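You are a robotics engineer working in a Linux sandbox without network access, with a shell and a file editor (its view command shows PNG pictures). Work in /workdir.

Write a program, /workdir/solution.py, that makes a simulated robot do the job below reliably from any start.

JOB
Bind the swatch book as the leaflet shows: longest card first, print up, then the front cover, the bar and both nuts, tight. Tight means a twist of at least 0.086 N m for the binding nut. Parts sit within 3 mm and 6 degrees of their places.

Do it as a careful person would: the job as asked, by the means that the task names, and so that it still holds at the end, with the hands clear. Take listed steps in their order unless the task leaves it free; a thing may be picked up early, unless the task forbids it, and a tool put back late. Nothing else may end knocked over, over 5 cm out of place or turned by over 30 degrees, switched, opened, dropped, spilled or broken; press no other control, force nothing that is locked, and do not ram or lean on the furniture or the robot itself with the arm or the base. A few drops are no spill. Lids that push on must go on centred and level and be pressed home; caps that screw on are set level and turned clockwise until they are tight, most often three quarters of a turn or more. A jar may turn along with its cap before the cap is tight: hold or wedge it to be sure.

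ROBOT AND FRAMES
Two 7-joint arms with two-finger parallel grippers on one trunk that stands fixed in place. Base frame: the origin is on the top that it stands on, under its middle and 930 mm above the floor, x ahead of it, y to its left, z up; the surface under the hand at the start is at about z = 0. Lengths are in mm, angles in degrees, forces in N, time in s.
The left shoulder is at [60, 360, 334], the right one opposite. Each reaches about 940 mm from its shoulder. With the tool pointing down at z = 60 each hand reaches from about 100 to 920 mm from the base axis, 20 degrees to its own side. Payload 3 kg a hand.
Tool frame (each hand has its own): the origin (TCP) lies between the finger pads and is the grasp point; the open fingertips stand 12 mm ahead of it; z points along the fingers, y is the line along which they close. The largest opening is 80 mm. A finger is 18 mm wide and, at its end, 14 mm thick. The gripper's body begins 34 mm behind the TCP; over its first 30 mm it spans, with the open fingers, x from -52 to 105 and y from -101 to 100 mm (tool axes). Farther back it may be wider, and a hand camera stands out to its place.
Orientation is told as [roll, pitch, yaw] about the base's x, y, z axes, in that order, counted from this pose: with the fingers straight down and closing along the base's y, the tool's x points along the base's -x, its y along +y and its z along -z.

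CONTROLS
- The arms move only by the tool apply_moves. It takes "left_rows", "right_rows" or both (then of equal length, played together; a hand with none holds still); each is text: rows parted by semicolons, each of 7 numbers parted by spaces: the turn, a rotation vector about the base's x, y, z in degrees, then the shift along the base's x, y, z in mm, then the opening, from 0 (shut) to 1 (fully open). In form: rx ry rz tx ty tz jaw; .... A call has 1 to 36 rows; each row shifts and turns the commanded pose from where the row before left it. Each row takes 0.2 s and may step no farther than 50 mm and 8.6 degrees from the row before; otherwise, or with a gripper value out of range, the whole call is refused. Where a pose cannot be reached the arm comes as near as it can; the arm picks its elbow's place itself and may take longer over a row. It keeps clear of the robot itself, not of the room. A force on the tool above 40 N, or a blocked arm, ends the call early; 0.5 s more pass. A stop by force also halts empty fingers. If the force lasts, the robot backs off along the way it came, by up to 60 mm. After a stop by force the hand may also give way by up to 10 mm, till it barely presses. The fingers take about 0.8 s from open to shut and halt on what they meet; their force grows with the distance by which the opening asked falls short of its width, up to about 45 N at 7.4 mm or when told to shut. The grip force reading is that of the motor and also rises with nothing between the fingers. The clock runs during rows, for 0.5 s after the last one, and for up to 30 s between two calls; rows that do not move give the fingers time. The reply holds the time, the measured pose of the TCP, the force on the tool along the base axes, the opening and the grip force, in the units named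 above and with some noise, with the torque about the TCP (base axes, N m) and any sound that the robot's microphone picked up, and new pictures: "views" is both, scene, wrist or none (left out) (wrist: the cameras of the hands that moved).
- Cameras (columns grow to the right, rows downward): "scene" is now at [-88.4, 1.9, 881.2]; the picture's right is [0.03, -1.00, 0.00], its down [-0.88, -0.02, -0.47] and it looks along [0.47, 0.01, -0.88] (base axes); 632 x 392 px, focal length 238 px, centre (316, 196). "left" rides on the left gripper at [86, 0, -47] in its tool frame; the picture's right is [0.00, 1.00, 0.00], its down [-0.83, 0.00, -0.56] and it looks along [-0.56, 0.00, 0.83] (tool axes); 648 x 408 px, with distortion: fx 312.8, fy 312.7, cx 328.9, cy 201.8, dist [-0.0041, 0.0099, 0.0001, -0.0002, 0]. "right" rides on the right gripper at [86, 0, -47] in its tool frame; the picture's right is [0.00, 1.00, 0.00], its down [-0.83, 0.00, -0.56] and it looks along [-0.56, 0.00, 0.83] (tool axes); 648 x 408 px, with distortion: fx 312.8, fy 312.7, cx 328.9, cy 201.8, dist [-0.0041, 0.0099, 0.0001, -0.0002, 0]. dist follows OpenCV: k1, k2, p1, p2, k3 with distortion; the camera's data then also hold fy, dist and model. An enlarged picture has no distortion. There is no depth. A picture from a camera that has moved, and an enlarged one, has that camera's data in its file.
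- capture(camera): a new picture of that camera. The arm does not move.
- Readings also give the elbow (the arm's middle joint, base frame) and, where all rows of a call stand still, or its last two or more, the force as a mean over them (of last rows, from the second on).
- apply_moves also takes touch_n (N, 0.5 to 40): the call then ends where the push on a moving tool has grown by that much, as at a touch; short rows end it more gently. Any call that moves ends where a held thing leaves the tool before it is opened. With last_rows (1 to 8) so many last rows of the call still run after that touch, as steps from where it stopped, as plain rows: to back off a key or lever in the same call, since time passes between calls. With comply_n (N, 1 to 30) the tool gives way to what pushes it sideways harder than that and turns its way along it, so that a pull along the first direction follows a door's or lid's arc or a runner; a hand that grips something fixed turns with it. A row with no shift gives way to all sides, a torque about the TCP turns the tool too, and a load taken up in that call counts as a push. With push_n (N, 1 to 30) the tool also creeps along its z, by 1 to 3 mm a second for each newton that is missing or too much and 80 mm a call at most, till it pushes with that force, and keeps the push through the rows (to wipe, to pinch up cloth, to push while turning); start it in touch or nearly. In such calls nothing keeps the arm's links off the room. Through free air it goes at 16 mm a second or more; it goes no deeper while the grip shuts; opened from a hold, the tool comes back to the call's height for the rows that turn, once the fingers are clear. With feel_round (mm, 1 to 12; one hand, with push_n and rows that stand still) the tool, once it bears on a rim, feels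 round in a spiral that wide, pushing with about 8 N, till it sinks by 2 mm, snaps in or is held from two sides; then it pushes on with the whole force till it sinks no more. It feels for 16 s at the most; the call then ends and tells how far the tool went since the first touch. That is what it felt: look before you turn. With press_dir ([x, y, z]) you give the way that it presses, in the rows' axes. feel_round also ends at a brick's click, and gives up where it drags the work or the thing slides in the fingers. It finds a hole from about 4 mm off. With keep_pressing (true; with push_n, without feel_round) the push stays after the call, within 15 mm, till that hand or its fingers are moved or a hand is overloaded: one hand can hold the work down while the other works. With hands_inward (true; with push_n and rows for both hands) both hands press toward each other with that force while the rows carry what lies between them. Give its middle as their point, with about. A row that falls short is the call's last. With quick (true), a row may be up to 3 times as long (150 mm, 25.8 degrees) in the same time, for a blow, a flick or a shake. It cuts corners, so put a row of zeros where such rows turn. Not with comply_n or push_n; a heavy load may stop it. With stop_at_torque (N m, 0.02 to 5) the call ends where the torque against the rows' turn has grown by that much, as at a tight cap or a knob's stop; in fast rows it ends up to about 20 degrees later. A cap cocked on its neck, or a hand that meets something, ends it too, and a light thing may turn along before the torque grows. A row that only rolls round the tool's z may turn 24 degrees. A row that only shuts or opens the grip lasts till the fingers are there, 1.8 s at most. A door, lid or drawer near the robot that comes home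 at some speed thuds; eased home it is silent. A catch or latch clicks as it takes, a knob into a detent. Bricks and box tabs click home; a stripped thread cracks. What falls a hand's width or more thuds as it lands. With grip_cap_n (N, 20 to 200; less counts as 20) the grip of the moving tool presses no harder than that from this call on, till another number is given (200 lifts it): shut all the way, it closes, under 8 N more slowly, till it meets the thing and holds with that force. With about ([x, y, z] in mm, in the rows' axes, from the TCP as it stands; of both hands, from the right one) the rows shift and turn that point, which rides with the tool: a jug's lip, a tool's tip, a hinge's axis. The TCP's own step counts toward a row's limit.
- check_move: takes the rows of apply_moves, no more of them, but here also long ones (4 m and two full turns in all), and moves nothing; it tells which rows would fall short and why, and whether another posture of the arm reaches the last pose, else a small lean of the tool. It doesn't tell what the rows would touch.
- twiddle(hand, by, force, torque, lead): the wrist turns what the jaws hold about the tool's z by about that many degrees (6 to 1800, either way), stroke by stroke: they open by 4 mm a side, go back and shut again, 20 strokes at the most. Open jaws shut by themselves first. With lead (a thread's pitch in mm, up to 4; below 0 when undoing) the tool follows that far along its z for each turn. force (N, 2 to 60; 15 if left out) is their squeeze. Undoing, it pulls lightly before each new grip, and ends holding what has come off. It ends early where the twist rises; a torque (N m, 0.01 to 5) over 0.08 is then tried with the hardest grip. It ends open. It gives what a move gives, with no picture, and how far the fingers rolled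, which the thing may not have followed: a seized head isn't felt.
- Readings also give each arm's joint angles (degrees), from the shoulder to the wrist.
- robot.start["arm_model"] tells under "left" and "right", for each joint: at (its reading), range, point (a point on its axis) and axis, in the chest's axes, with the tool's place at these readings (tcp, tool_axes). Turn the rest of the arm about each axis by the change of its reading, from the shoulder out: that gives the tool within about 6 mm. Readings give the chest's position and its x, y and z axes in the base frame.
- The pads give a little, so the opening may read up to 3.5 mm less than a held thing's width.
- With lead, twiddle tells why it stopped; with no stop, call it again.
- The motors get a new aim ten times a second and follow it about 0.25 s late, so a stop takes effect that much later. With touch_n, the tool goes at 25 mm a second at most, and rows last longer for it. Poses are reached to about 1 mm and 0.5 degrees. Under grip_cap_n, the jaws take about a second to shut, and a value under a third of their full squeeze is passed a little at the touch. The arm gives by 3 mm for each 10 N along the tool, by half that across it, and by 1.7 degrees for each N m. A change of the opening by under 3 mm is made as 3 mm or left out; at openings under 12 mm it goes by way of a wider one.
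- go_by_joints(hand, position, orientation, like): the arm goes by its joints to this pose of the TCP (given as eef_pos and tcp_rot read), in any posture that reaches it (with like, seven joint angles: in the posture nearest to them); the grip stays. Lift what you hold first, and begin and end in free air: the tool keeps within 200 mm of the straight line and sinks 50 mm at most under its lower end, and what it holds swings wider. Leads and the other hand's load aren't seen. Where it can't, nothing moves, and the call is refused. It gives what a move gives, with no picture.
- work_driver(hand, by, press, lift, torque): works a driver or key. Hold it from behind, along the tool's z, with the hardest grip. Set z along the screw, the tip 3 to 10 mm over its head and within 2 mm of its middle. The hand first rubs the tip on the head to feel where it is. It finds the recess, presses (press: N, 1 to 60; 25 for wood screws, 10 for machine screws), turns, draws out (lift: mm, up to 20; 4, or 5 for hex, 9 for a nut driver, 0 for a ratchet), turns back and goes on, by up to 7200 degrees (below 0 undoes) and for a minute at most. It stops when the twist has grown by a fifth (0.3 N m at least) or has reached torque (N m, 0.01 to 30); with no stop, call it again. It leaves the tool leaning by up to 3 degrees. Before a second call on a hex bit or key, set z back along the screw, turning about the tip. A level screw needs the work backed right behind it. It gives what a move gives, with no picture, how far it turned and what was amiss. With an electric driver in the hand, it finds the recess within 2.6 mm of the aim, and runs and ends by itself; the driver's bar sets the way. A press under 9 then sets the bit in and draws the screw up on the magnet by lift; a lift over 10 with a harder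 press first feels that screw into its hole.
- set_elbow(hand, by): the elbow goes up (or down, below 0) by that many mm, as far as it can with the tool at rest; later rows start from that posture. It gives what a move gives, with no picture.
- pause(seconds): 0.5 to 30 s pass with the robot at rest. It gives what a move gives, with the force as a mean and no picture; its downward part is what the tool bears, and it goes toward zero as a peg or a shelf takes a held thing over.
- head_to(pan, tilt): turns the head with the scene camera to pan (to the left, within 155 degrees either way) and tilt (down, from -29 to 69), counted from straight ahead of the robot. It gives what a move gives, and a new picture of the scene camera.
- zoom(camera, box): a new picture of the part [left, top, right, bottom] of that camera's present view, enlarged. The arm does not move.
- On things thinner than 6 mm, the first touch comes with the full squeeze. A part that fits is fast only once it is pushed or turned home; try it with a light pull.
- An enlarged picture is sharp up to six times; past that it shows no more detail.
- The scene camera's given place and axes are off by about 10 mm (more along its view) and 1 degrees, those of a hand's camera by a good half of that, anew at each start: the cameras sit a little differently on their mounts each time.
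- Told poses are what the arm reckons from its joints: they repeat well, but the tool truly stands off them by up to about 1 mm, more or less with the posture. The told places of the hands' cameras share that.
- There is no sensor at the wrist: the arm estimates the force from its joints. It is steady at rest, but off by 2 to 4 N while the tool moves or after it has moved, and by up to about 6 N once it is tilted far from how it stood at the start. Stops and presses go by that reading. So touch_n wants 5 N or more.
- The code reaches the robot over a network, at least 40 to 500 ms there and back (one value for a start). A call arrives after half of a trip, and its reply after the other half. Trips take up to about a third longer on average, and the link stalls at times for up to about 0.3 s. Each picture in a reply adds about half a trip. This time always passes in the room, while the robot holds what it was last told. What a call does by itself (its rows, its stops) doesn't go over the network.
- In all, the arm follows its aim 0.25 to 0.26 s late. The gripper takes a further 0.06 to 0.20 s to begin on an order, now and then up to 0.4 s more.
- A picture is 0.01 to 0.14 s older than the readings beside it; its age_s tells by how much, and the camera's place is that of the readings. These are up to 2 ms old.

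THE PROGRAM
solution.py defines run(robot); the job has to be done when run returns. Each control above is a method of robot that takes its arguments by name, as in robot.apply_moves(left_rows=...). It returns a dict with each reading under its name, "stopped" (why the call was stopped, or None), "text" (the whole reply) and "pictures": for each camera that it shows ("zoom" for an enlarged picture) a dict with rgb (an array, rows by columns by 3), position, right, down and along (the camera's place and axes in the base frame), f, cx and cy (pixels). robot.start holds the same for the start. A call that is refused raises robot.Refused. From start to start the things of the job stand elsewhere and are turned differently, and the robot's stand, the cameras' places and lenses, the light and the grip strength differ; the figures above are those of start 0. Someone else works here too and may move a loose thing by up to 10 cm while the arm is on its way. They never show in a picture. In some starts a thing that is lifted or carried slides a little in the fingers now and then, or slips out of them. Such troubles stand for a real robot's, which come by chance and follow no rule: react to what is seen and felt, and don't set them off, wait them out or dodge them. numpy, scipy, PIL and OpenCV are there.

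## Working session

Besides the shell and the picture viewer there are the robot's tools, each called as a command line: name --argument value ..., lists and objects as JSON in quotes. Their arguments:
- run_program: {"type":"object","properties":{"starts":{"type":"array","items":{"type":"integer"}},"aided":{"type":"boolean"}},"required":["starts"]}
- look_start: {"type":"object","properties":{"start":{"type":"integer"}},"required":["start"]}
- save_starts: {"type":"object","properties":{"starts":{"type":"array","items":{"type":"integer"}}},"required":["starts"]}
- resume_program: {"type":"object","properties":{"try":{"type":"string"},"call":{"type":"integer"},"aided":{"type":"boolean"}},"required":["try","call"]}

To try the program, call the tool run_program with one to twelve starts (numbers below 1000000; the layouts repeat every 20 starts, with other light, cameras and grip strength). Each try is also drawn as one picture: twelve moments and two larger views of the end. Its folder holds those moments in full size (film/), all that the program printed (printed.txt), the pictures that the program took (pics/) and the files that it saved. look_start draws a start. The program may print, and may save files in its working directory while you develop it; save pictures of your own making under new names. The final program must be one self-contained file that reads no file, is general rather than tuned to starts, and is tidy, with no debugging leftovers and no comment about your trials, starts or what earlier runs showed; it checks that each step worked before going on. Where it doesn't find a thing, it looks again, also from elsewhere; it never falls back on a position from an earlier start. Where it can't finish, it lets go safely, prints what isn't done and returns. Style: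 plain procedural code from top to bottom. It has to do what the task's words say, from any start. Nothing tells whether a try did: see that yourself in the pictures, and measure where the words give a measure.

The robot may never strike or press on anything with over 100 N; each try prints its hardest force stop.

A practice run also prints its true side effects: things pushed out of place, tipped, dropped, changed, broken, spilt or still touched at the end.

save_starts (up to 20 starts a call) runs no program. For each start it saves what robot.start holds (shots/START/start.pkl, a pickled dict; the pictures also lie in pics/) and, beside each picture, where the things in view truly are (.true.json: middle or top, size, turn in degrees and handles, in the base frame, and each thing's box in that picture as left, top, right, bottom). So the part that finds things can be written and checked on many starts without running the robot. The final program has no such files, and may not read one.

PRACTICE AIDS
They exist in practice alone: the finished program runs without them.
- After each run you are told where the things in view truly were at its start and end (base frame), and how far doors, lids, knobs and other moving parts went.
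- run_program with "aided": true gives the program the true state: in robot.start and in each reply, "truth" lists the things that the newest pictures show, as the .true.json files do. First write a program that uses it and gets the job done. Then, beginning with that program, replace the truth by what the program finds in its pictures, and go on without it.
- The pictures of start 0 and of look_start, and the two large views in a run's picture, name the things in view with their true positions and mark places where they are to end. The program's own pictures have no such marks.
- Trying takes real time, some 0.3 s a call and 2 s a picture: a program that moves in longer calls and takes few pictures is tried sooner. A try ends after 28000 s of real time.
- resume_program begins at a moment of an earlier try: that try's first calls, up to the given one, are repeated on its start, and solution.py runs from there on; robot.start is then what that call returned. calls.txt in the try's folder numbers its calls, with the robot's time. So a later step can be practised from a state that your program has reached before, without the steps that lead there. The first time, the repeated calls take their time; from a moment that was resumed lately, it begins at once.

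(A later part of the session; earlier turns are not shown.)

```bash
cd /workdir && ls && cat build.sh && wc -l src/*.py solution.py && cat src/b_move.py
```

```text
build.sh
dev
pics
runs
shots
solution.py
src
start0
#!/bin/bash
# usage: build.sh [final | extra dev files...]
cd /workdir
if [ "$1" = final ]; then cat src/a_head.py src/b_move.py > solution.py; else cat src/a_head.py src/b_move.py dev/wrap.py "$@" > solution.py; fi
python3 -c "import ast;ast.parse(open('solution.py').read())" && wc -l solution.py
  505 src/a_head.py
  425 src/b_move.py
 1008 solution.py
 1938 total


# ---------------------------------------------------------------- the hand's shape and paths

def hand_at(point, yaw=0, lean=0):
    """The tool pointing down; a lean lifts its camera."""
    return pose(point, (0, 0, yaw)) @ pose(turn=(0, 180 + lean, 0))


def bearing(frame):
    """The direction from the shoulder to the tool, which is the middle of the wrist's range."""
    return np.degrees(np.arctan2(frame[1, 3] - SHOULDER[1], frame[0, 3] - SHOULDER[0]))


def wrist_turn(frame):
    return (np.degrees(np.arctan2(-frame[0, 1], frame[1, 1])) - bearing(frame) + 180) % 360 - 180


def wrist_reach(frame):
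    """How far the wrist is from the shoulder's axis; too near it, the arm folds onto itself."""
    return norm(carry(frame, (0, 0, -207))[:2] - SHOULDER)


def path(start, end):
    """Poses from one to the other, a row apart, turning the way that the wrist allows."""
    swing = wrist_turn(end) + bearing(end) - wrist_turn(start) - bearing(start)
    tilt = turn_of(pose(turn=(0, 0, -swing)) @ end @ inv(start))
    shift = (end - start)[:3, 3]
    count = int(max(norm(shift) / 40, np.hypot(swing, norm(tilt)) / 8)) + 1
    return [pose(start[:3, 3] + t * shift, (0, 0, t * swing)) @ pose(turn=t * tilt)
            @ pose(turn=turn_of(start)) for t in np.linspace(0, 1, count + 1)]


def hand_boxes(opening):
    """One finger, its link, the body and the camera, in the tool's frame."""
    inner = opening / 2
    return [((-9, inner, -12), (9, inner + 14, 12)), ((-12, inner, -34), (12, inner + 26, -12)),
            ((-28, -101, -150), (28, 101, -34)), ((-52, -25, -150), (105, 25, -34))]


def distance(boxes, frame, points):
    """From the boxes and their mirror images in y to the nearest point; below 0 if it is inside."""
    local = carry(inv(frame), points)
    local[:, 1] = abs(local[:, 1])
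    beyond = np.array([np.maximum(low - local, local - high) for low, high in boxes])
    return (norm(np.maximum(beyond, 0), axis=2) + np.minimum(beyond.max(axis=2), 0)).min(initial=99)


def fingertip_height(frame, opening):
    outer = opening / 2 + 14
    return carry(frame, grid((-9, 9), (-outer, outer), 12))[..., 2].min()


def is_clear(frame, part, held):
    """Whether the hand, and the part if one is held, keep off the tall things."""
    room = distance(hand_boxes(FULL_OPENING), frame, world.tall)
    if held is not None:
        outline = ((part.tail, 0, -part.thick), (part.head, part.width / 2, 0))
        room = min(room, distance([outline], frame @ held, world.tall))
    return room > 12


# ---------------------------------------------------------------- commands

def tool():
    return tool_of(world.reply)


def rows_of(frames, opening):
    return [" ".join(f"{number:.3f}" for number in (*turn_of(after @ inv(before)),
                                                    *(after - before)[:3, 3], opening / FULL_OPENING))
            for before, after in zip(frames, frames[1:])]


def play(robot, frames, **options):
    """Leads the right hand through the poses; False if it was stopped."""
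    rows = rows_of(frames, world.opening)
    for first in range(0, len(rows), 36):
        world.reply = robot.apply_moves(right_rows=";".join(rows[first:first + 36]), **options)
        if world.reply["stopped"]:
            return False
    return True


def look(robot):
    play(robot, [tool()] * 2, views="wrist")
    return make_view(world.reply)


def set_opening(robot, opening, **options):
    world.opening = opening
    play(robot, [tool()] * 2, **options)


def creep(robot, target, **options):
    """Goes slowly to a pose near the work; False if it is held up twice, as one stop may be noise."""
    for _ in range(2):
        play(robot, path(tool(), target), touch_n=TOUCH, **options)
        if is_near(tool(), target, 2, 180):
            return True
    return False


def travel(robot, target, part=None, held=None):
    """Goes up, across and down to a pose in free air, no higher than the tall things demand."""
    start = tool()
    for height in max(start[2, 3], target[2, 3]) + np.arange(0, 200, 15):
        corners = [raised(start, height - start[2, 3]), raised(target, height - target[2, 3])]
        if all(is_clear(frame, part, held) for frame in path(*corners)[1:-1]):
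            break
    frames = path(start, corners[0]) if corners[0][2, 3] > start[2, 3] + 3 else []
    frames += path(frames[-1] if frames else start, corners[1] if height > target[2, 3] + 3 else target)
    if height > target[2, 3] + 3:
        frames += path(corners[1], target)
    return play(robot, frames)


# ---------------------------------------------------------------- taking stock

def look_from(robot, station):
    travel(robot, station)
    return look(robot)


def lookout_at(x, y):
    return hand_at((x, y, LOOKOUT_HEIGHT), 0, 15)


def lookouts():
    """High places from which the camera sees the board and what lies around it."""
    x, y = world.zone[:2, 3]
    return [lookout_at(x + dx, y + dy) for dx, dy in ((-50, 0), (0, -130), (0, 130), (80, 0))]


def park_left_hand(robot):
    start = pose(robot.start["left_eef_pos"])
    shift = LEFT_PARK - start[:3, 3]
    frames = [pose(t * shift) for t in np.linspace(0, 1, int(norm(shift) / 45) + 2)]
    world.reply = robot.apply_moves(left_rows=";".join(rows_of(frames, FULL_OPENING)))
    return not world.reply["stopped"]


def survey(robot):
    """Finds the kit, calibrates the camera on it and maps the tall things around it."""
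    for lookout in lookouts():
        view = look_from(robot, lookout)
        for part in [world.back] + world.parts:
            part.pose = detect(view, part)
        cards = [p.pose @ middle_of(p) for p in world.parts if p.kind == "card" and p.pose is not None]
        if world.back.pose is None or len(cards) < 5:
            continue
        world.zone = pose((*np.mean(cards, axis=0)[:2, 3], BOARD_TOP))
        x, y = (world.back.pose @ middle_of(world.back))[:2, 3]
        triples = [[look_from(robot, lookout_at(x + ahead + dx, y + left + dy))
                    for dx, dy in ((0, 0), (-60, -35), (-60, 35))]
                   for ahead, left in ((150, -130), (150, 130), (55, 0))]
        views = [look_from(robot, hand_at((x + 55, y, 110), yaw)) for yaw in (180, 90, 0)]
        if calibrate(triples[-1] + views):
            world.tall = np.unique(np.vstack([tall_things(triple) for triple in triples]), axis=0)
            frame = track(views[-1], world.back, world.back.pose, [LEVEL])
            if frame is not None:
                world.back.pose = pose((*frame[:2, 3], world.back.pose[2, 3]), (0, 0, yaw_of(frame)))
                return True
    return False


# ---------------------------------------------------------------- taking a part

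def seat_of(part):
    return world.back.pose @ part.seat


def span_of(part):
    """The width between the fingers: the bar is held by its ends, the others across."""
    return part.head - part.tail if part.kind == "bar" else part.width


def opening_for(part):
    return min(FULL_OPENING, span_of(part) + 12)


def is_held(part):
    return -4 < world.reply["right_grip_width"] - span_of(part) < 2


def grips(part):
    """The ways to hold the part, the best first, as poses of the tool in the part's frame."""
    if part.kind == "nut":
        return [hand_at((0, 0, 2.5), yaw) for yaw in (0, -30, 30, -60, 60, 90, 120, 150)]
    if part.kind == "bar":
        return [hand_at((0, 0, 5.5), yaw, lean) for yaw in (90, -90) for lean in (0, 10, 20)]
    ways = [(10, 0), (0, 0)] + [(x, 180) for x in np.linspace(0, part.tail + 8, 6)]
    return [hand_at((x, 0, 4), yaw, lean) for x, yaw in ways for lean in (0, 20)]


def release_pose(part, grip):
    """Where the part is let go: as low on the posts as the fingers and the thread allow."""
    seat = seat_of(part)
    if part.kind == "nut":
        return raised(seat, NUT_TRAVEL - 1)
    stack_top = seat[2, 3] - part.thick
    return raised(seat, max(0, stack_top + 1 - fingertip_height(seat @ grip, span_of(part))))


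def choose_grip(part):
    """The grip that leaves the hand the most room, both where the part lies and at the posts."""
    opening = opening_for(part)
    boxes = hand_boxes(opening)
    others = np.vstack([carry(other.pose, other.face) for other in [world.back] + world.parts
                        if other is not part and other.pose is not None])
    posts = carry(world.back.pose, np.vstack([ring(x, z, 2.5, 6) for x in (POST_X, -POST_X)
                                              for z in np.linspace(0, POST_HEIGHT, 10)]))
    floor = BOARD_TOP if part.pose[2, 3] - part.thick > BOARD_TOP / 2 else 0
    choices = []
    for rank, grip in enumerate(grips(part)):
        local = carry(inv(part.pose @ grip), others)
        beneath = local[(abs(local[:, 0]) < 11) & (abs(local[:, 1]) < opening / 2 + 16), 2]
        lift = max(0, floor + 0.5 - fingertip_height(part.pose @ grip, opening),
                   12.5 - beneath.min(initial=99))
        grip = raised(grip, min(lift, 6))
        taking, placing = part.pose @ grip, release_pose(part, grip) @ grip
        shortfalls = [1 - distance(boxes, taking, world.tall) / 16,
                      1 - distance(boxes[1:], taking, others) / 3,
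                      1 - distance(boxes, taking, posts) / 3,
                      1 - distance(boxes, placing, posts) / 3,
                      lift / 6 - 1,
                      8 - min(wrist_reach(taking), wrist_reach(placing)) / 40,
                      max(abs(wrist_turn(taking)), abs(wrist_turn(placing))) / 5 - 30]
        repeats = sum(is_near(taking, failed, 12, 20) for failed in part.failures)
        choices.append((4 * np.maximum(shortfalls, 0).sum() + repeats + lift / 12 + rank / 25, grip))
    return min(choices, key=lambda choice: choice[0])[1]


def find(robot, part):
    """Brings the open hand over the part and measures it from there; False if it is nowhere."""
    world.opening = opening_for(part)
    for lookout in [None] + lookouts():
        if lookout is not None:
            part.pose = detect(look_from(robot, lookout), part)
        for _ in range(3):
            if part.pose is None:
                break
            hover = raised(part.pose @ choose_grip(part), HOVER)
            view = look_from(robot, raised(hover, max(0, BOARD_TOP + 10 + HOVER - hover[2, 3])))
            frame = track(view, part, part.pose)
            part.pose = hunt(view, part) if frame is None else frame
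            if frame is not None:
                return True
    return False


def take(robot, part):
    """Grips the part; gives its pose in the tool's frame, or None with the hand open."""
    grasp = part.pose @ choose_grip(part)
    over = raised(grasp, tool()[2, 3] - grasp[2, 3])
    if not is_near(tool(), over, 3, 3):
        travel(robot, over)
    arrived = creep(robot, grasp)
    frame = track(look(robot), part, part.pose)
    if frame is not None:
        if not is_near(frame @ inv(part.pose) @ grasp, grasp, 3, 5):
            part.pose = frame
            return None
        if arrived:
            held = inv(tool()) @ frame
            set_opening(robot, 0, grip_cap_n=20)
            if is_held(part):
                return held
            set_opening(robot, opening_for(part))
    part.failures.append(grasp)
    return None


# ---------------------------------------------------------------- putting it on the posts

def measure_held(robot, part, held):
    """The part's pose in the tool's frame as the camera sees it now, or None."""
    view = look(robot)
    if not is_held(part):
        return None
    frame = best_fit(view, part, [view.tool @ held], [LEVEL, LOOSE])
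    if frame is None or not is_near(frame, view.tool @ held, 1, 1.5):
        slides = [pose((x, 0, z), (0, swing, 0)) for swing in (0, -6, 6, -12, 12, -18, 18)
                  for z in (0, 3, -3, 6) for x in sorted(range(-10, 11, 2), key=abs)]
        frame = best_fit(view, part, [view.tool @ slide @ held for slide in slides], [CLOSE])
        frame = best_fit(view, part, [frame], [CLOSE])
    return None if frame is None else inv(view.tool) @ frame


def slide_down(robot, part, held, target):
    """Lowers the held part along the posts, feeling its way where it catches."""
    if not creep(robot, target @ inv(held)) and is_held(part):
        play(robot, [tool()] * 5, push_n=5, feel_round=2, press_dir=[0, 0, -1])
    seen = measure_held(robot, part, held)
    if seen is None:
        return False
    frame = tool() @ seen
    return frame[2, 3] < target[2, 3] + 2.5 and tilt_of(frame) < 5


def thread(robot, part, held):
    """Carries the part to the posts and slides it on; if that fails, lays it back. Ends open."""
    grasp, source = tool(), part.pose
    seat = seat_of(part)
    at_tips = raised(seat, world.back.pose[2, 3] + POST_HEIGHT + part.thick - seat[2, 3])
    above = raised(at_tips, 10)
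    for _ in range(6):
        rise = above[2, 3] - (tool() @ held)[2, 3]
        if rise > 5:
            creep(robot, raised(tool(), rise))
        if is_held(part):
            travel(robot, above @ inv(held), part, held)
        seen = measure_held(robot, part, held)
        if seen is None:
            break
        held = seen
        if not is_near(tool() @ held, above, 2.5, 2):
            continue
        stages = [release_pose(part, inv(held))]
        if stages[0][2, 3] < at_tips[2, 3] - 10:
            stages.insert(0, raised(at_tips, -7))
        if all(slide_down(robot, part, held, stage) for stage in stages):
            set_opening(robot, opening_for(part))
            part.pose = raised(seat, NUT_TRAVEL if part.kind == "nut" else 0)
            return
    if is_held(part):
        creep(robot, raised(tool(), max(0, above[2, 3] - (tool() @ held)[2, 3])))
        travel(robot, raised(grasp, above[2, 3] - source[2, 3]), part, held)
        creep(robot, grasp)
    else:
        fallen = tool() @ held
        part.pose = pose((*fallen[:2, 3], BOARD_TOP + part.rest), (0, 0, yaw_of(fallen)))
    set_opening(robot, opening_for(part))


def is_on_posts(part):
    """Whether a flat part lies at its seat, or a nut stands on its post."""
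    offset = inv(seat_of(part)) @ part.pose
    aside, height, turn = norm(offset[:2, 3]), offset[2, 3], abs(yaw_of(offset))
    if part.kind == "nut":
        return aside < 4 and -2 < height < NUT_TRAVEL + 2 and tilt_of(offset) < 6
    if part.kind == "bar":
        turn = min(turn, 180 - turn)
    return aside < 2.2 and abs(height) < 2 and max(turn, tilt_of(offset)) < 3


def place(robot, part):
    """Gets the part onto the posts, taking it anew as often as it needs."""
    for _ in range(9):
        if not find(robot, part):
            return False
        if is_on_posts(part):
            if part.kind == "card":
                offset = (part.pose - world.back.pose)[:2, 3]
                world.back.pose[:2, 3] += offset - np.clip(offset, -0.4, 0.4)
            return True
        held = take(robot, part)
        if held is not None:
            thread(robot, part, held)
    return False


def tighten(robot, part):
    """Screws the nut down; True once it has stopped at the full torque and sits on the bar."""
    seat = seat_of(part)
    grip = grips(part)[0]
    world.opening = opening_for(part)
    resisted = False
    for _ in range(9):
        guess = raised(seat, part.pose[2, 3] - seat[2, 3])
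        view = look_from(robot, raised(guess @ grip, HOVER))
        frame = best_fit(view, part, [guess, seat, raised(seat, NUT_TRAVEL / 2)], [ON_POST])
        if frame is None:
            if not place(robot, part):
                return False
            continue
        part.pose = frame
        height = frame[2, 3] - seat[2, 3]
        if resisted and height < 1.5:
            return True
        resisted = False
        if creep(robot, raised(seat, max(0, height)) @ grip, grip_cap_n=200):
            world.reply = robot.twiddle(hand="right", by=1800, force=40, torque=TORQUE, lead=LEAD)
            resisted = "torque asked for" in (world.reply["stopped"] or "")
    return False


# ---------------------------------------------------------------- the job

def bind(robot):
    """Fits the parts in order; a nut is done only when it is still tight with both on."""
    if not (park_left_hand(robot) and survey(robot)):
        return
    nuts = [part for part in world.parts if part.kind == "nut"]
    for part in world.parts:
        if not place(robot, part) or (part.kind == "nut" and not tighten(robot, part)):
            return
        part.done = part.kind != "nut"
    for part in nuts:
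        part.done = tighten(robot, part)


def withdraw(robot):
    """Sets down whatever the hand still holds, and takes the hand up and clear."""
    if world.opening == 0:
        creep(robot, raised(tool(), BOARD_TOP + 13 - tool()[2, 3]))
        set_opening(robot, min(FULL_OPENING, world.reply["right_grip_width"] + 12))
    play(robot, path(tool(), raised(tool(), max(0, 250 - tool()[2, 3]))))


def run(robot):
    world.reply = robot.start
    world.opening = FULL_OPENING
    world.mount = told_mount(robot.start)
    world.zone = pose((370, 0, BOARD_TOP))
    world.board = np.array(BOARD_COLOUR)
    world.tall = np.zeros((0, 3))
    world.back, world.parts = make_kit()
    for step in (bind, withdraw):
        try:
            step(robot)
        except robot.Refused as refusal:
            print("The robot refused a call:", refusal)
    left = [part.name for part in world.parts if not part.done]
    print("Not done: " + ", ".join(left) if left else "The book is bound and both nuts are tight.")
```

```bash
cd /workdir && cat src/a_head.py && cat dev/drops.py dev/wrap.py
```

```text
"""Binds the swatch book with the right hand and its camera.

The hand surveys the board, calibrates its camera on the parts that lie there, threads the
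cards, the front cover and the bar onto the two posts, and screws both nuts tight.
Poses are 4 x 4 matrices in the base frame; lengths are in mm and angles in degrees.
A part's frame lies on its top face, midway between its holes, with x toward its bound end.
"""
from types import SimpleNamespace

import cv2
import numpy as np
from numpy.linalg import inv, norm
from scipy.spatial.transform import Rotation

# The kit.
CARD_LENGTHS = {"red": 160, "blue": 150, "green": 140, "white": 130, "purple": 120,
                "orange": 110, "yellow": 100}
HEAD = 38.0            # from the middle of the holes to a card's bound end
POST_X = 24.0          # from that middle to either hole or post
POST_HEIGHT = 43.0     # over the back cover
BOARD_TOP = 11.0
RISER = 8.0            # the cards wait on wooden strips of this height
NUT_TRAVEL = 6.0       # from where a nut meets the thread down to its seat
LEAD = 0.8
TORQUE = 0.16          # N m; well over the 0.086 that counts as tight

# Colours against the board's: lightness, red-green and blue-yellow of the logarithms.
BOARD_COLOUR = (5.06, 0.08, -0.20)
COLOURS = {"board": (0, 0, 0), "shadow": (-0.8, -0.01, -0.02), "table": (-0.2, 0.02, 0.05),
           "wood": (-0.35, 0.16, -0.38), "brass": (-0.73, 0.16, -1.05),
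           "steel": (-0.26, -0.07, 0.16), "black": (-0.95, -0.07, 0.2),
           "red": (-0.97, 1.33, -0.76), "blue": (-0.44, -0.63, 0.93),
           "green": (-0.71, -0.84, 0.04), "white": (0.37, -0.05, 0.1),
           "purple": (-0.34, 0.32, 0.56), "orange": (-0.51, 0.45, -1.14),
           "yellow": (-0.19, 0.06, -1.24)}

# How far a part may be from where it is expected: x, y, z, roll, pitch, yaw.
LEVEL = (6, 6, 0.3, 0.1, 0.1, 5)
LOOSE = (8, 8, 8, 6, 6, 6)
CLOSE = (2, 2, 2, 3, 3, 2)
ON_POST = (0.2, 0.2, 5, 0.1, 0.1, 0.1)

# The robot.
SHOULDER = (60, -360)
LEFT_PARK = (400, 560, 360)
FULL_OPENING = 80.0
LOOKOUT_HEIGHT = 360.0
HOVER = 64.0           # the hand looks at a part from this far over its grasp
TOUCH = 8.0            # N; ends a move near the work

world = SimpleNamespace()


# ---------------------------------------------------------------- geometry

def pose(shift=(0, 0, 0), turn=(0, 0, 0)):
    frame = np.eye(4)
    frame[:3, :3] = cv2.Rodrigues(np.radians(np.array(turn, float)))[0]
    frame[:3, 3] = shift
    return frame


def carry(frame, points):
    return np.asarray(points, float) @ frame[:3, :3].T + frame[:3, 3]


def raised(frame, height):
    return pose((0, 0, height)) @ frame


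def turn_of(frame):
    return Rotation.from_matrix(frame[:3, :3]).as_rotvec(degrees=True)


def yaw_of(frame):
    return np.degrees(np.arctan2(frame[1, 0], frame[0, 0]))


def tilt_of(frame):
    return np.degrees(np.arccos(min(1.0, abs(frame[2, 2]))))


def is_near(one, other, shift, turn):
    step = inv(one) @ other
    return norm(step[:3, 3]) < shift and norm(turn_of(step)) < turn


def grid(xs, ys, z=0.0):
    x, y = np.meshgrid(xs, ys)
    return np.dstack([x, y, np.full(x.shape, z)])


def solve(misfits, start, spread, scale, rounds=4):
    """Robust Gauss-Newton; the unknowns are expected to be within `spread` of zero."""
    x = np.array(start, float)
    prior = np.diag(1 / np.square(np.array(spread, float)))
    for _ in range(rounds):
        r = misfits(x)
        slope = np.column_stack([misfits(x + 0.01 * e) - r for e in np.eye(len(x))]) / 0.01
        weighted = slope.T / (scale ** 2 + r ** 2)
        x -= np.linalg.solve(weighted @ slope + prior, weighted @ r + prior @ x)
    return x


# ---------------------------------------------------------------- models of the parts

# An edge point is a row: its place, the normal of the wall that meets it, the number of its group,
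# and the range of cosines between that normal and the line of sight in which it stands out.
AWAY, TOWARD, ALWAYS = (0.02, 1), (-0.72, -0.02), (-1, 1)


def ring(x, z, radius, count):
    angle = np.linspace(0, 2 * np.pi, count, endpoint=False)
    return np.column_stack([x + radius * np.cos(angle), radius * np.sin(angle), np.full(count, z)])


def rim(x, z, radius, outward, group, facing, count):
    return np.column_stack([ring(x, z, radius, count), ring(0, 0, outward, count),
                            np.tile((group, *facing), (count, 1))])


def plate(name, kind, colour, length, width, thick, rest):
    """A flat part; its edges come in three groups: sides, ends and holes."""
    head = length / 2 if kind == "bar" else HEAD
    tail = head - length
    edges = [(x, s * width / 2, 0, 0, s, 0, 0, *AWAY)
             for x in np.arange(tail + 2, head, 3) for s in (-1, 1)]
    edges += [(x, y, 0, s, 0, 0, 1, *AWAY) for x, s in ((tail, -1), (head, 1))
              for y in np.arange(2 - width / 2, width / 2 - 1, 2)]
    if kind != "back":
        facing = ALWAYS if kind == "bar" else AWAY
        edges = np.vstack([edges] + [rim(x, 0, 3, -1, 2, facing, 24) for x in (POST_X, -POST_X)])
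    face = grid(np.linspace(tail, head, length // 3), np.linspace(-width, width, width // 3) / 2)
    return SimpleNamespace(name=name, kind=kind, colour=colour, head=head, tail=tail, width=width,
                           thick=thick, rest=rest, edges=np.array(edges, float),
                           face=face.reshape(-1, 3), pose=None, failures=[], done=False)


def nut(name):
    """A knurled nut; its edges are the two rims of its head and that of its bore."""
    face = np.vstack([ring(0, 0, radius, 16) for radius in (5, 7.5, 10)])
    edges = np.vstack([rim(0, -0.35, 10, 1, 0, AWAY, 48), rim(0, -8.2, 10.15, 1, 1, TOWARD, 48),
                       rim(0, -0.2, 3.1, -1, 2, AWAY, 24)])
    return SimpleNamespace(name=name, kind="nut", colour="brass", head=10, tail=-10, width=20,
                           thick=12, rest=12, edges=edges,
                           face=face, pose=None, failures=[], done=False)


def make_kit():
    """The back cover, and the loose parts in the leaflet's order, each with its seat."""
    back = plate("back cover", "back", "black", 170, 54, 4, 4)
    colours = sorted(CARD_LENGTHS, key=CARD_LENGTHS.get, reverse=True)
    parts = [plate(c + " card", "card", c, CARD_LENGTHS[c], 48, 3, RISER + 3) for c in colours]
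    parts.append(plate("front cover", "card", "black", 90, 48, 3, RISER + 3))
    parts.append(plate("bar", "bar", "steel", 72, 22, 8, 8))
    height = 0
    for part in parts:
        height += part.thick
        part.seat = pose((0, 0, height))
    for name, x in (("outer nut", POST_X), ("inner nut", -POST_X)):
        parts.append(nut(name))
        parts[-1].seat = pose((x, 0, height + 12))
    return back, parts


def middle_of(part):
    return pose(((part.head + part.tail) / 2, 0, 0))


def covers(part, points, margin):
    """Which points, given in the part's frame, lie over its outline grown by a margin."""
    x, y = points[..., 0], points[..., 1]
    if part.kind == "nut":
        return np.hypot(x, y) < part.head + margin
    return (x > part.tail - margin) & (x < part.head + margin) & (abs(y) < part.width / 2 + margin)


def end_for_end(part, frame):
    return frame @ pose((part.head + part.tail, 0, 0), (0, 0, 180))


# ---------------------------------------------------------------- pictures

def project(view, points, mount=None):
    camera = view.tool @ (world.mount if mount is None else mount)
    local = (points - camera[:3, 3]) @ camera[:3, :3]
    flat = local[..., :2] / np.maximum(local[..., 2:], 5)
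    r2 = np.minimum(flat[..., :1] ** 2 + flat[..., 1:] ** 2, 3)
    return flat * (1 + view.dist[0] * r2 + view.dist[1] * r2 ** 2) * view.focal + view.centre


def sample(image, pixels):
    mode = cv2.INTER_NEAREST if image.dtype == np.uint8 else cv2.INTER_LINEAR
    return cv2.remap(image, pixels.astype(np.float32), None, mode)


def tool_of(reply):
    frame = pose(reply["right_eef_pos"])
    frame[:3, :3] = Rotation.from_euler("xyz", reply["right_tcp_rot"], degrees=True).as_matrix()
    return frame @ pose(turn=(0, 180, 0))


def told_mount(reply):
    """The camera's pose on the tool as the robot tells it."""
    picture = reply["pictures"]["right"]
    camera = pose(picture["position"])
    axes = np.column_stack([picture["right"], picture["down"], picture["along"]])
    camera[:3, :3] = Rotation.from_matrix(axes).as_matrix()
    return inv(tool_of(reply)) @ camera


def make_view(reply):
    picture = reply["pictures"]["right"]
    rgb = np.asarray(picture["rgb"], np.float32)
    view = SimpleNamespace(
        tool=tool_of(reply), focal=np.array([picture["f"], picture.get("fy", picture["f"])]),
        centre=np.array([picture["cx"], picture["cy"]]), dist=picture.get("dist", (0, 0)),
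        log=np.log(cv2.GaussianBlur(rgb, (0, 0), 0.8) + 25),
        linear=cv2.GaussianBlur((rgb / 255) ** 2.2, (0, 0), 0.7),
        clear=np.zeros(rgb.shape[:2], np.uint8))
    view.clear[2:-2, 2:-2] = 1
    inner = reply["right_grip_width"] / 2
    for side in (-1, 1):
        corners = [(x, side * (inner + y), z) for x in (-12, 12)
                   for y, z in ((0, 14), (18, 14), (0, -14), (20, -40), (55, -40))]
        outline = project(view, carry(view.tool, corners)).round().astype(np.int32)
        cv2.fillConvexPoly(view.clear, cv2.convexHull(outline), 0)
    view.tones = view.log @ np.float32([[1 / 3, 1, -0.5], [1 / 3, -1, -0.5], [1 / 3, 0, 1]])
    view.tones -= board_tone(view)
    view.labels = name_colours(view.tones)
    return view


def in_sight(view, image, points):
    """What the image holds at those of a grid of points that the fingers do not hide."""
    pixels = project(view, points)
    return sample(image, pixels)[sample(view.clear, pixels) > 0]


def board_tone(view):
    """The board's tone. Its tint is learnt from high up, since lower down a card may fill the view."""
    spots = carry(world.zone, grid(np.arange(-150, 151, 4), np.arange(-200, 201, 4)))
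    found = in_sight(view, view.tones, spots)
    if view.tool[2, 3] > LOOKOUT_HEIGHT - 10:
        world.board = np.array(BOARD_COLOUR)
        for tolerance in (0.16, 0.1, 0.07):
            near = found[norm((found - world.board) * (0.2, 1, 1), axis=1) < tolerance]
            if len(near) > 50:
                world.board = np.median(near, axis=0)
    near = found[norm(found[:, 1:] - world.board[1:], axis=1) < 0.05]
    return np.r_[np.median(near[:, 0]), world.board[1:]] if len(near) > 50 else world.board


def name_colours(tones):
    """For each pixel the number of the nearest of COLOURS; glare may make a card paler."""
    shades = list(enumerate(np.array(list(COLOURS.values()), float)))
    shades += [(number, 0.55 * tone + (0.1, 0, 0)) for number, tone in shades
               if list(COLOURS)[number] in CARD_LENGTHS and norm(tone[1:]) > 0.5]
    weight = np.float32([0.35, 1, 1])
    centres = np.float32([tone for _, tone in shades]) * weight
    nearest = ((tones * weight) @ centres.T - (centres ** 2).sum(axis=1) / 2).argmax(axis=2)
    return np.uint8([number for number, _ in shades])[nearest]


def has_hue(view, part, frame):
    """Whether the part's face, where the pose puts it, has the part's hue in any light."""
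    tones = in_sight(view, view.tones, carry(frame, part.face[None]))
    if len(tones) == 0:
        return False
    tint, own = complex(*np.median(tones, axis=0)[1:]), complex(*COLOURS[part.colour][1:])
    if abs(own) < 0.4:
        return abs(tint) < 0.4
    return abs(tint) > 0.3 and abs(np.angle(tint / own, deg=True)) < 12


def shows(view, colour, points):
    """For a grid of points: which are in sight, and which of those show the colour."""
    pixels = project(view, points)
    seen = sample(view.clear, pixels) > 0
    return seen, seen & (sample(view.labels, pixels) == list(COLOURS).index(colour))


def search(view, part, around, reach, turns):
    """The pose, in the plane of `around`, at which the part's outline best fits its colour."""
    step = 3.0 if reach > 100 else 1.5
    own = int((np.hypot(part.head - part.tail, part.width) / 2 + 9) / step)
    ticks = step * np.arange(-own - int(reach / step), own + int(reach / step) + 1)
    centre = around @ middle_of(part)
    points = carry(centre, grid(ticks, ticks, -part.thick / 3))
    seen, match = shows(view, part.colour, points)
    if part.kind == "nut":
        match = cv2.morphologyEx(np.uint8(match), cv2.MORPH_CLOSE, np.ones((int(7.5 / step) | 1,) * 2))
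    rays = points - (view.tool @ world.mount)[:3, 3]
    for other in [world.back] + world.parts:
        if other is not part and other.colour == part.colour and other.pose is not None:
            there = points + rays * (other.pose[2, 3] - points[..., 2:]) / rays[..., 2:]
            if other.pose[2, 3] > around[2, 3] - 12 and part is not world.back:
                seen &= ~covers(other, carry(inv(other.pose), there), 3)
    signs = np.float32(seen) * np.where(match, np.float32(1), np.float32(-1))
    patch = grid(step * np.arange(-own, own + 1), step * np.arange(-own, own + 1))
    best, found = 0.35, None
    for turn in [0] if part.kind == "nut" else turns:
        local = carry(middle_of(part) @ pose(turn=(0, 0, -turn)), patch)
        inside = covers(part, local, -1)
        halo = covers(part, local, 8) & ~covers(part, local, 2)
        score = cv2.filter2D(signs, -1, np.float32(inside / inside.sum() - 0.6 * halo / halo.sum()))
        _, top, _, (column, row) = cv2.minMaxLoc(score[own:-own, own:-own])
        if top > best:
            shift = (ticks[own + column], ticks[own + row], 0)
            best, found = top, centre @ pose(shift, (0, 0, turn)) @ inv(middle_of(part))
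    return found


def trace_edges(view, part, frame, reach):
    """Finds the part's silhouette within `reach` pixels of where the pose puts it."""
    points, normals, (groups, least, most) = part.edges[:, :3], part.edges[:, 3:6], part.edges[:, 6:].T
    rays = points - (inv(frame) @ view.tool @ world.mount)[:3, 3]
    away = (rays * normals).sum(axis=1) / norm(rays, axis=1)
    keep = (least < away) & (away < most)
    points, normals, groups = points[keep], normals[keep], groups[keep]
    at = project(view, carry(frame, points))
    along = project(view, carry(frame, points + 0.1 * np.cross((0, 0, 1), normals))) - at
    along /= norm(along, axis=1, keepdims=True) + 1e-9
    across = along[:, ::-1] * (1, -1)
    outward = project(view, carry(frame, points + 0.1 * normals)) - at
    across *= np.sign((across * outward).sum(axis=1, keepdims=True))
    steps = np.arange(-reach - 2.5, reach + 2.6, 0.5)
    line = at[:, None] + steps[:, None] * across[:, None]
    seen = sample(view.clear, line[:, 4:-4]).all(axis=1)
    log, linear = (sum(sample(image, line + k * along[:, None]) for k in (-1, 0, 1)) / 3
                   for image in (view.log, view.linear))
    contrast = norm(log[:, 6:-4] - log[:, 4:-6], axis=2)
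    unlike = norm(log[:, 1:-9] - log[:, :3].mean(axis=1, keepdims=True), axis=2)
    coarse = (contrast * np.exp(-(unlike / 0.3) ** 2)).argmax(axis=1)
    rows = np.arange(len(points))
    window = coarse[:, None] + np.arange(1, 10)
    slope = norm(linear[rows[:, None], window + 1] - linear[rows[:, None], window - 1], axis=2)
    peak = slope[:, 1:-1].argmax(axis=1) + 1
    left, top, right = (slope[rows, peak + k] for k in (-1, 0, 1))
    fine = np.clip((left - right) / np.minimum(left - 2 * top + right, -1e-9) / 2, -1, 1)
    offset = steps[window[rows, peak]] + fine / 2
    good = seen & (contrast[rows, coarse] > 0.04)
    return SimpleNamespace(view=view, points=points[good], groups=groups[good],
                           pixels=(at + offset[:, None] * across)[good], across=across[good],
                           sought=groups[seen])


def misfit(trace, frame, mount=None):
    offset = project(trace.view, carry(frame, trace.points), mount) - trace.pixels
    return (offset * trace.across).sum(axis=1)


def fit(view, part, guess, spread):
    """The part's pose from its edges, and the share that bear it out: 0 if fewer than two groups do."""
    x = np.zeros(6)
    spread = (*spread[:5], 0.01) if part.kind == "nut" else spread
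    for reach in (8, 4, 3):
        trace = trace_edges(view, part, guess @ pose(x[:3], x[3:]), reach)
        x = solve(lambda x: misfit(trace, guess @ pose(x[:3], x[3:])), x, spread, reach / 5)
    frame = guess @ pose(x[:3], x[3:])
    hits = trace.groups[abs(misfit(trace, frame)) < 0.9]
    shares = [(hits == group).sum() / max(11, (trace.sought == group).sum()) for group in range(3)]
    if sorted(shares)[1] < 0.45 or any(abs(x) > 2 * np.array(spread) + 1) or not has_hue(view, part, frame):
        return frame, 0
    return frame, len(hits) / (len(trace.sought) + 10)


def best_fit(view, part, guesses, spreads):
    """The best borne out of the fits from these guesses, or None; early and level ones are favoured."""
    best, found = 0, None
    for spread in spreads:
        for guess in guesses:
            if guess is not None:
                frame, support = fit(view, part, guess, spread)
                support *= 0.88 if spread == LOOSE else 1
                if support > 1.04 * best:
                    best, found = support, frame
    return found


def print_evidence(view, part, frame):
    """How strongly the picture shows holes, posts and print where this pose puts them."""
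    if part.kind == "back":
        groups = [grid((-POST_X, POST_X), [0], z) for z in (5, 15, 25, 35)]
    else:
        groups = [grid((-POST_X, POST_X), [0]),
                  grid(part.tail + np.arange(4, 10), np.r_[-12:-4, 5:13])]
    plain = np.median(in_sight(view, view.log, carry(frame, part.face[None])), axis=0)
    evidence = 0
    for group in groups:
        pixels = project(view, carry(frame, group))
        evidence += np.mean(norm(sample(view.log, pixels) - plain, axis=2)
                            * sample(view.clear, pixels))
    return evidence


def detect(view, part):
    """Looks for the part anywhere on and around the board."""
    around = raised(world.zone, part.rest) @ inv(middle_of(part))
    rough = search(view, part, around, 330, range(-180, 0, 6))
    if rough is None:
        return None
    rough = search(view, part, rough, 4, np.arange(-3, 3.1, 1.5))
    if rough is None or part.kind in ("nut", "bar"):
        return rough
    return max(rough, end_for_end(part, rough), key=lambda frame: print_evidence(view, part, frame))


def track(view, part, guess, spreads=(LEVEL, LOOSE), reach=16):
    """The part's pose if it is within `reach` of the guess."""
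    return best_fit(view, part, [guess, search(view, part, guess, reach, range(-6, 7, 3))], spreads)


def hunt(view, part):
    """The part's pose anywhere in the view, at any height, flat or leaning; or else a rough one."""
    rough = detect(view, part)
    if rough is None:
        return None
    eye = (view.tool @ world.mount)[:3, 3]
    ray = (rough @ middle_of(part))[:3, 3] - eye
    guesses = []
    for floor in (0, BOARD_TOP, BOARD_TOP + RISER, 30, 45):
        level = pose(eye + ray * (floor + part.thick - eye[2]) / ray[2], (0, 0, yaw_of(rough)))
        for tilt in ((0, 0, 0), (0, 15, 0), (0, -15, 0), (20, 0, 0), (-20, 0, 0)):
            guess = level @ pose(turn=tilt) @ inv(middle_of(part))
            guesses.append(search(view, part, guess, 16, range(-8, 9, 4)))
    frame = best_fit(view, part, guesses, [LEVEL, LOOSE])
    return rough if frame is None else frame


def calibrate(views):
    """Fits the camera's mount and the places of the flat parts to all the views at once."""
    plates = [p for p in [world.back] + world.parts if p.kind != "nut" and p.pose is not None]
    start = world.mount

    def unpack(x):
        moves = zip(plates, x[6:].reshape(-1, 3))
        return (start @ pose(x[:3], x[3:6]),
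                [part.pose @ pose((m[0], m[1], 0), (0, 0, m[2])) for part, m in moves])

    def misfits(x):
        mount, frames = unpack(x)
        return np.concatenate([misfit(trace, frames[k], mount) for k, trace in traces])

    traces = []
    for view in views:
        for k, part in enumerate(plates):
            rough = search(view, part, part.pose, 30, range(-6, 7, 3))
            frame = best_fit(view, part, [rough], [(6, 6, 10, 1, 1, 3)])
            if frame is not None:
                traces.append((k, trace_edges(view, part, frame, 2)))
    if len({id(trace.view) for _, trace in traces}) < len(views):
        return False
    spread = (10, 10, 10, 1, 1, 1) + (20, 20, 5) * len(plates)
    x = solve(misfits, np.zeros(len(spread)), spread, 20, 2)
    x = solve(misfits, x, spread, 2, 3)
    world.mount, frames = unpack(x)
    traces = [(k, trace_edges(view, part, frames[k], 3))
              for view in views for k, part in enumerate(plates)]
    traces = [(k, trace) for k, trace in traces if len(trace.points) > 10]
    x = solve(misfits, x, spread, 0.5, 3)
    if np.median(abs(misfits(x))) > 0.7:
        world.mount = start
        return False
    world.mount, frames = unpack(x)
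    for part, frame in zip(plates, frames):
        part.pose = frame
    return True


def tall_things(views):
    """Points on whatever stands high around the board, by sweeping a plane through the views."""
    def local_mean(image):
        return cv2.blur(image, (7, 7))

    def texture(view, points):
        pixels = project(view, points)
        grey = sample(view.grey, pixels)
        grey -= local_mean(grey)
        return grey, local_mean(grey ** 2), local_mean(np.float32(sample(view.clear, pixels))) > 0.99

    for view in views:
        view.grey = view.log.mean(axis=2)
    camera = views[0].tool @ world.mount
    eye = camera[:3, 3]
    rays = grid(np.arange(-1.05, 1.05, 0.0064), np.arange(-0.65, 0.66, 0.0064), 1) @ camera[:3, :3].T
    rays /= -rays[..., 2:]
    own, own_power, own_seen = texture(views[0], eye + 100 * rays)
    drops = 1 / np.linspace(1 / (eye[2] + 8), 1 / (eye[2] - 210), 60)
    scores = []
    for drop in drops:
        agreements = []
        for view in views[1:]:
            grey, power, seen = texture(view, eye + drop * rays)
            agreements.append(seen * local_mean(own * grey) / np.sqrt(own_power * power + 1e-8))
        scores.append(np.min(agreements, axis=0))
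    level = np.argmax(scores, axis=0).astype(np.uint8)
    sure = own_seen & (np.max(scores, axis=0) > 0.8) & (own_power > 0.02 ** 2)
    sure &= cv2.absdiff(level, cv2.medianBlur(level, 5)) <= 1
    sure &= (drops[level] < eye[2] - 35) & (level < len(drops) - 1)
    sure = cv2.morphologyEx(np.uint8(sure), cv2.MORPH_OPEN, np.ones((3, 3), np.uint8)) > 0
    points = (eye + drops[level][..., None] * rays)[sure]
    points = points[(abs(points[:, :2] - world.zone[:2, 3]) > (165, 230)).any(axis=1)]
    columns = np.vstack([points - (0, 0, depth) for depth in range(0, 200, 12)])
    return (5, 5, 12) * np.unique(np.round(columns[columns[:, 2] > 15] / (5, 5, 12)), axis=0)
# practice only: lets parts go at random moments, to exercise the recovery; no tightening
_rng = None; _dropped = set(); _P = dict(lift=0.10, carry=0.35, down=0.03)
_thread = thread
def thread(robot, part, held):
    world.cur = part
    return _thread(robot, part, held)
_play = play
def play(robot, frames, **o):
    global _rng
    if _rng is None: _rng = np.random.default_rng(int(abs(robot.start['right_eef_pos'][1]) * 10) + int(robot.start['pictures']['right']['rgb'].sum() % 1000))
    step = (frames[-1] - frames[0])[:3, 3]
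    if world.opening == 0 and norm(step) > 15 and world.cur.name not in _dropped:
        kind = 'carry' if norm(step[:2]) > 15 else 'lift' if step[2] > 0 else 'down'
        if _rng.random() < _P[kind] * (2 if world.cur.kind != 'card' else 1):
            _dropped.add(world.cur.name)
            if len(frames) < 5: frames = [f for a, b in zip(frames, frames[1:]) for f in [pose((a + t * (b - a))[:3, 3]) @ pose(turn=turn_of(a)) for t in (0, .33, .67)]] + [frames[-1]]
            k = _rng.integers(1, len(frames) - 1)
            rows = rows_of(frames[:k + 1], 0) + rows_of(frames[k:k + 3], min(80, span_of(world.cur) + 8))
            _p('DROP', world.cur.name, kind, k, len(frames))
            robot.apply_moves(right_rows=';'.join(rows[-36:]))
            world.reply = robot.apply_moves(right_rows=f'0 0 0 0 0 0 {span_of(world.cur) * 0.6 / 80}', views='wrist')
            _p('DROPPED', _truth(world.cur))
            return False
    return _play(robot, frames, **o)
def tighten(robot, part): return True


# ======== development wrapper
import pickle, time as _time
np.set_printoptions(precision=1, suppress=True, linewidth=200)
_LOG = []; _T = open('trace.txt', 'w')
def _p(*a): print(*a, file=_T, flush=True)
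def _f(m):
    if m is None: return 'None'
    e = Rotation.from_matrix(m[:3, :3] if m[2, 2] > 0 else (m @ pose(turn=(0, 180, 0)))[:3, :3]).as_euler('xyz', degrees=True)
    return f'{m[:3,3]} {e}'
class _Proxy:
    def __init__(s, r): s.r = r; s.start = r.start; s.Refused = r.Refused; s.seen = {}
    def __getattr__(s, name):
        def call(**k):
            o = getattr(s.r, name)(**k)
            d = {a: b for a, b in o.items() if a != 'text'}
            if 'right' in (o.get('pictures') or {}):
                pic = dict(o['pictures']['right']); pic['rgb'] = cv2.imencode('.png', np.asarray(pic['rgb']))[1]; d['pictures'] = {'right': pic}
            _LOG.append((name, k, d))
            n = sum(len(v.split(';')) for a, v in k.items() if a.endswith('rows'))
            snd = [l for l in o['text'].split('\n') if 'sound' in l or 'hear' in l or 'rolled' in l or 'first touch' in l]
            if 'right_eef_pos' in o:
                _p(f"#{len(_LOG)} {o['time_s']:.1f} {name[:7]} {n or ''}", {a: b for a, b in k.items() if not a.endswith('rows') and a not in ('camera','hand')} or '', o['right_eef_pos'], o['right_tcp_rot'], 'F', o['right_force'], 'w', o['right_grip_width'], (o['stopped'] or '')[:110], snd or '')
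            else: _p(f'#{len(_LOG)}', name, list(o))
            world.truth = o.get('truth') or getattr(world, 'truth', [])
            return o
        return call
def _truth(part):
    n = part.name.replace(' card', ' sample card')
    return ' '.join(f"T{t['centre']} {t['yaw']} {t.get('tilt')}" for t in getattr(world, 'truth', []) if t['name'] == n or (part.kind in ('nut', 'bar') and part.kind in t['name']))
def _wrap(name, fmt):
    g = globals(); f = g[name]
    def w(*a, **k):
        t = _time.process_time(); o = f(*a, **k); _p('   ', name, fmt(o, *a), f'({_time.process_time()-t:.1f}s)'); return o
    g[name] = w
_mid = lambda p, o: _f(None if o is None else o @ middle_of(p))
_wrap('track', lambda o, v, p, *a: f'{p.name} {_mid(p,o)} {_truth(p)}')
_wrap('hunt', lambda o, v, p, *a: f'{p.name} {_mid(p,o)} {_truth(p)}')
_wrap('choose_grip', lambda o, p: _f(o))
_wrap('measure_held', lambda o, r, p, h: _f(None if o is None else inv(o)))
_wrap('calibrate', lambda o, v: o)
_wrap('place', lambda o, r, p: f'=========== {p.name} {o} book {_f(world.back.pose)}')
_wrap('tighten', lambda o, r, p: f'=========== {p.name} {o} {_f(p.pose)} {_truth(p)}')
_run = run
def run(robot):
    p = _Proxy(robot)
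    try: _run(p)
    except _Stop: pass
    finally:
        pickle.dump(dict(log=_LOG, start=robot.start, world=dict(world.__dict__)), open('log.pkl', 'wb'))
        print('calls', len(_LOG), 'time', _LOG[-1][2].get('time_s'))
class _Stop(Exception): pass
```

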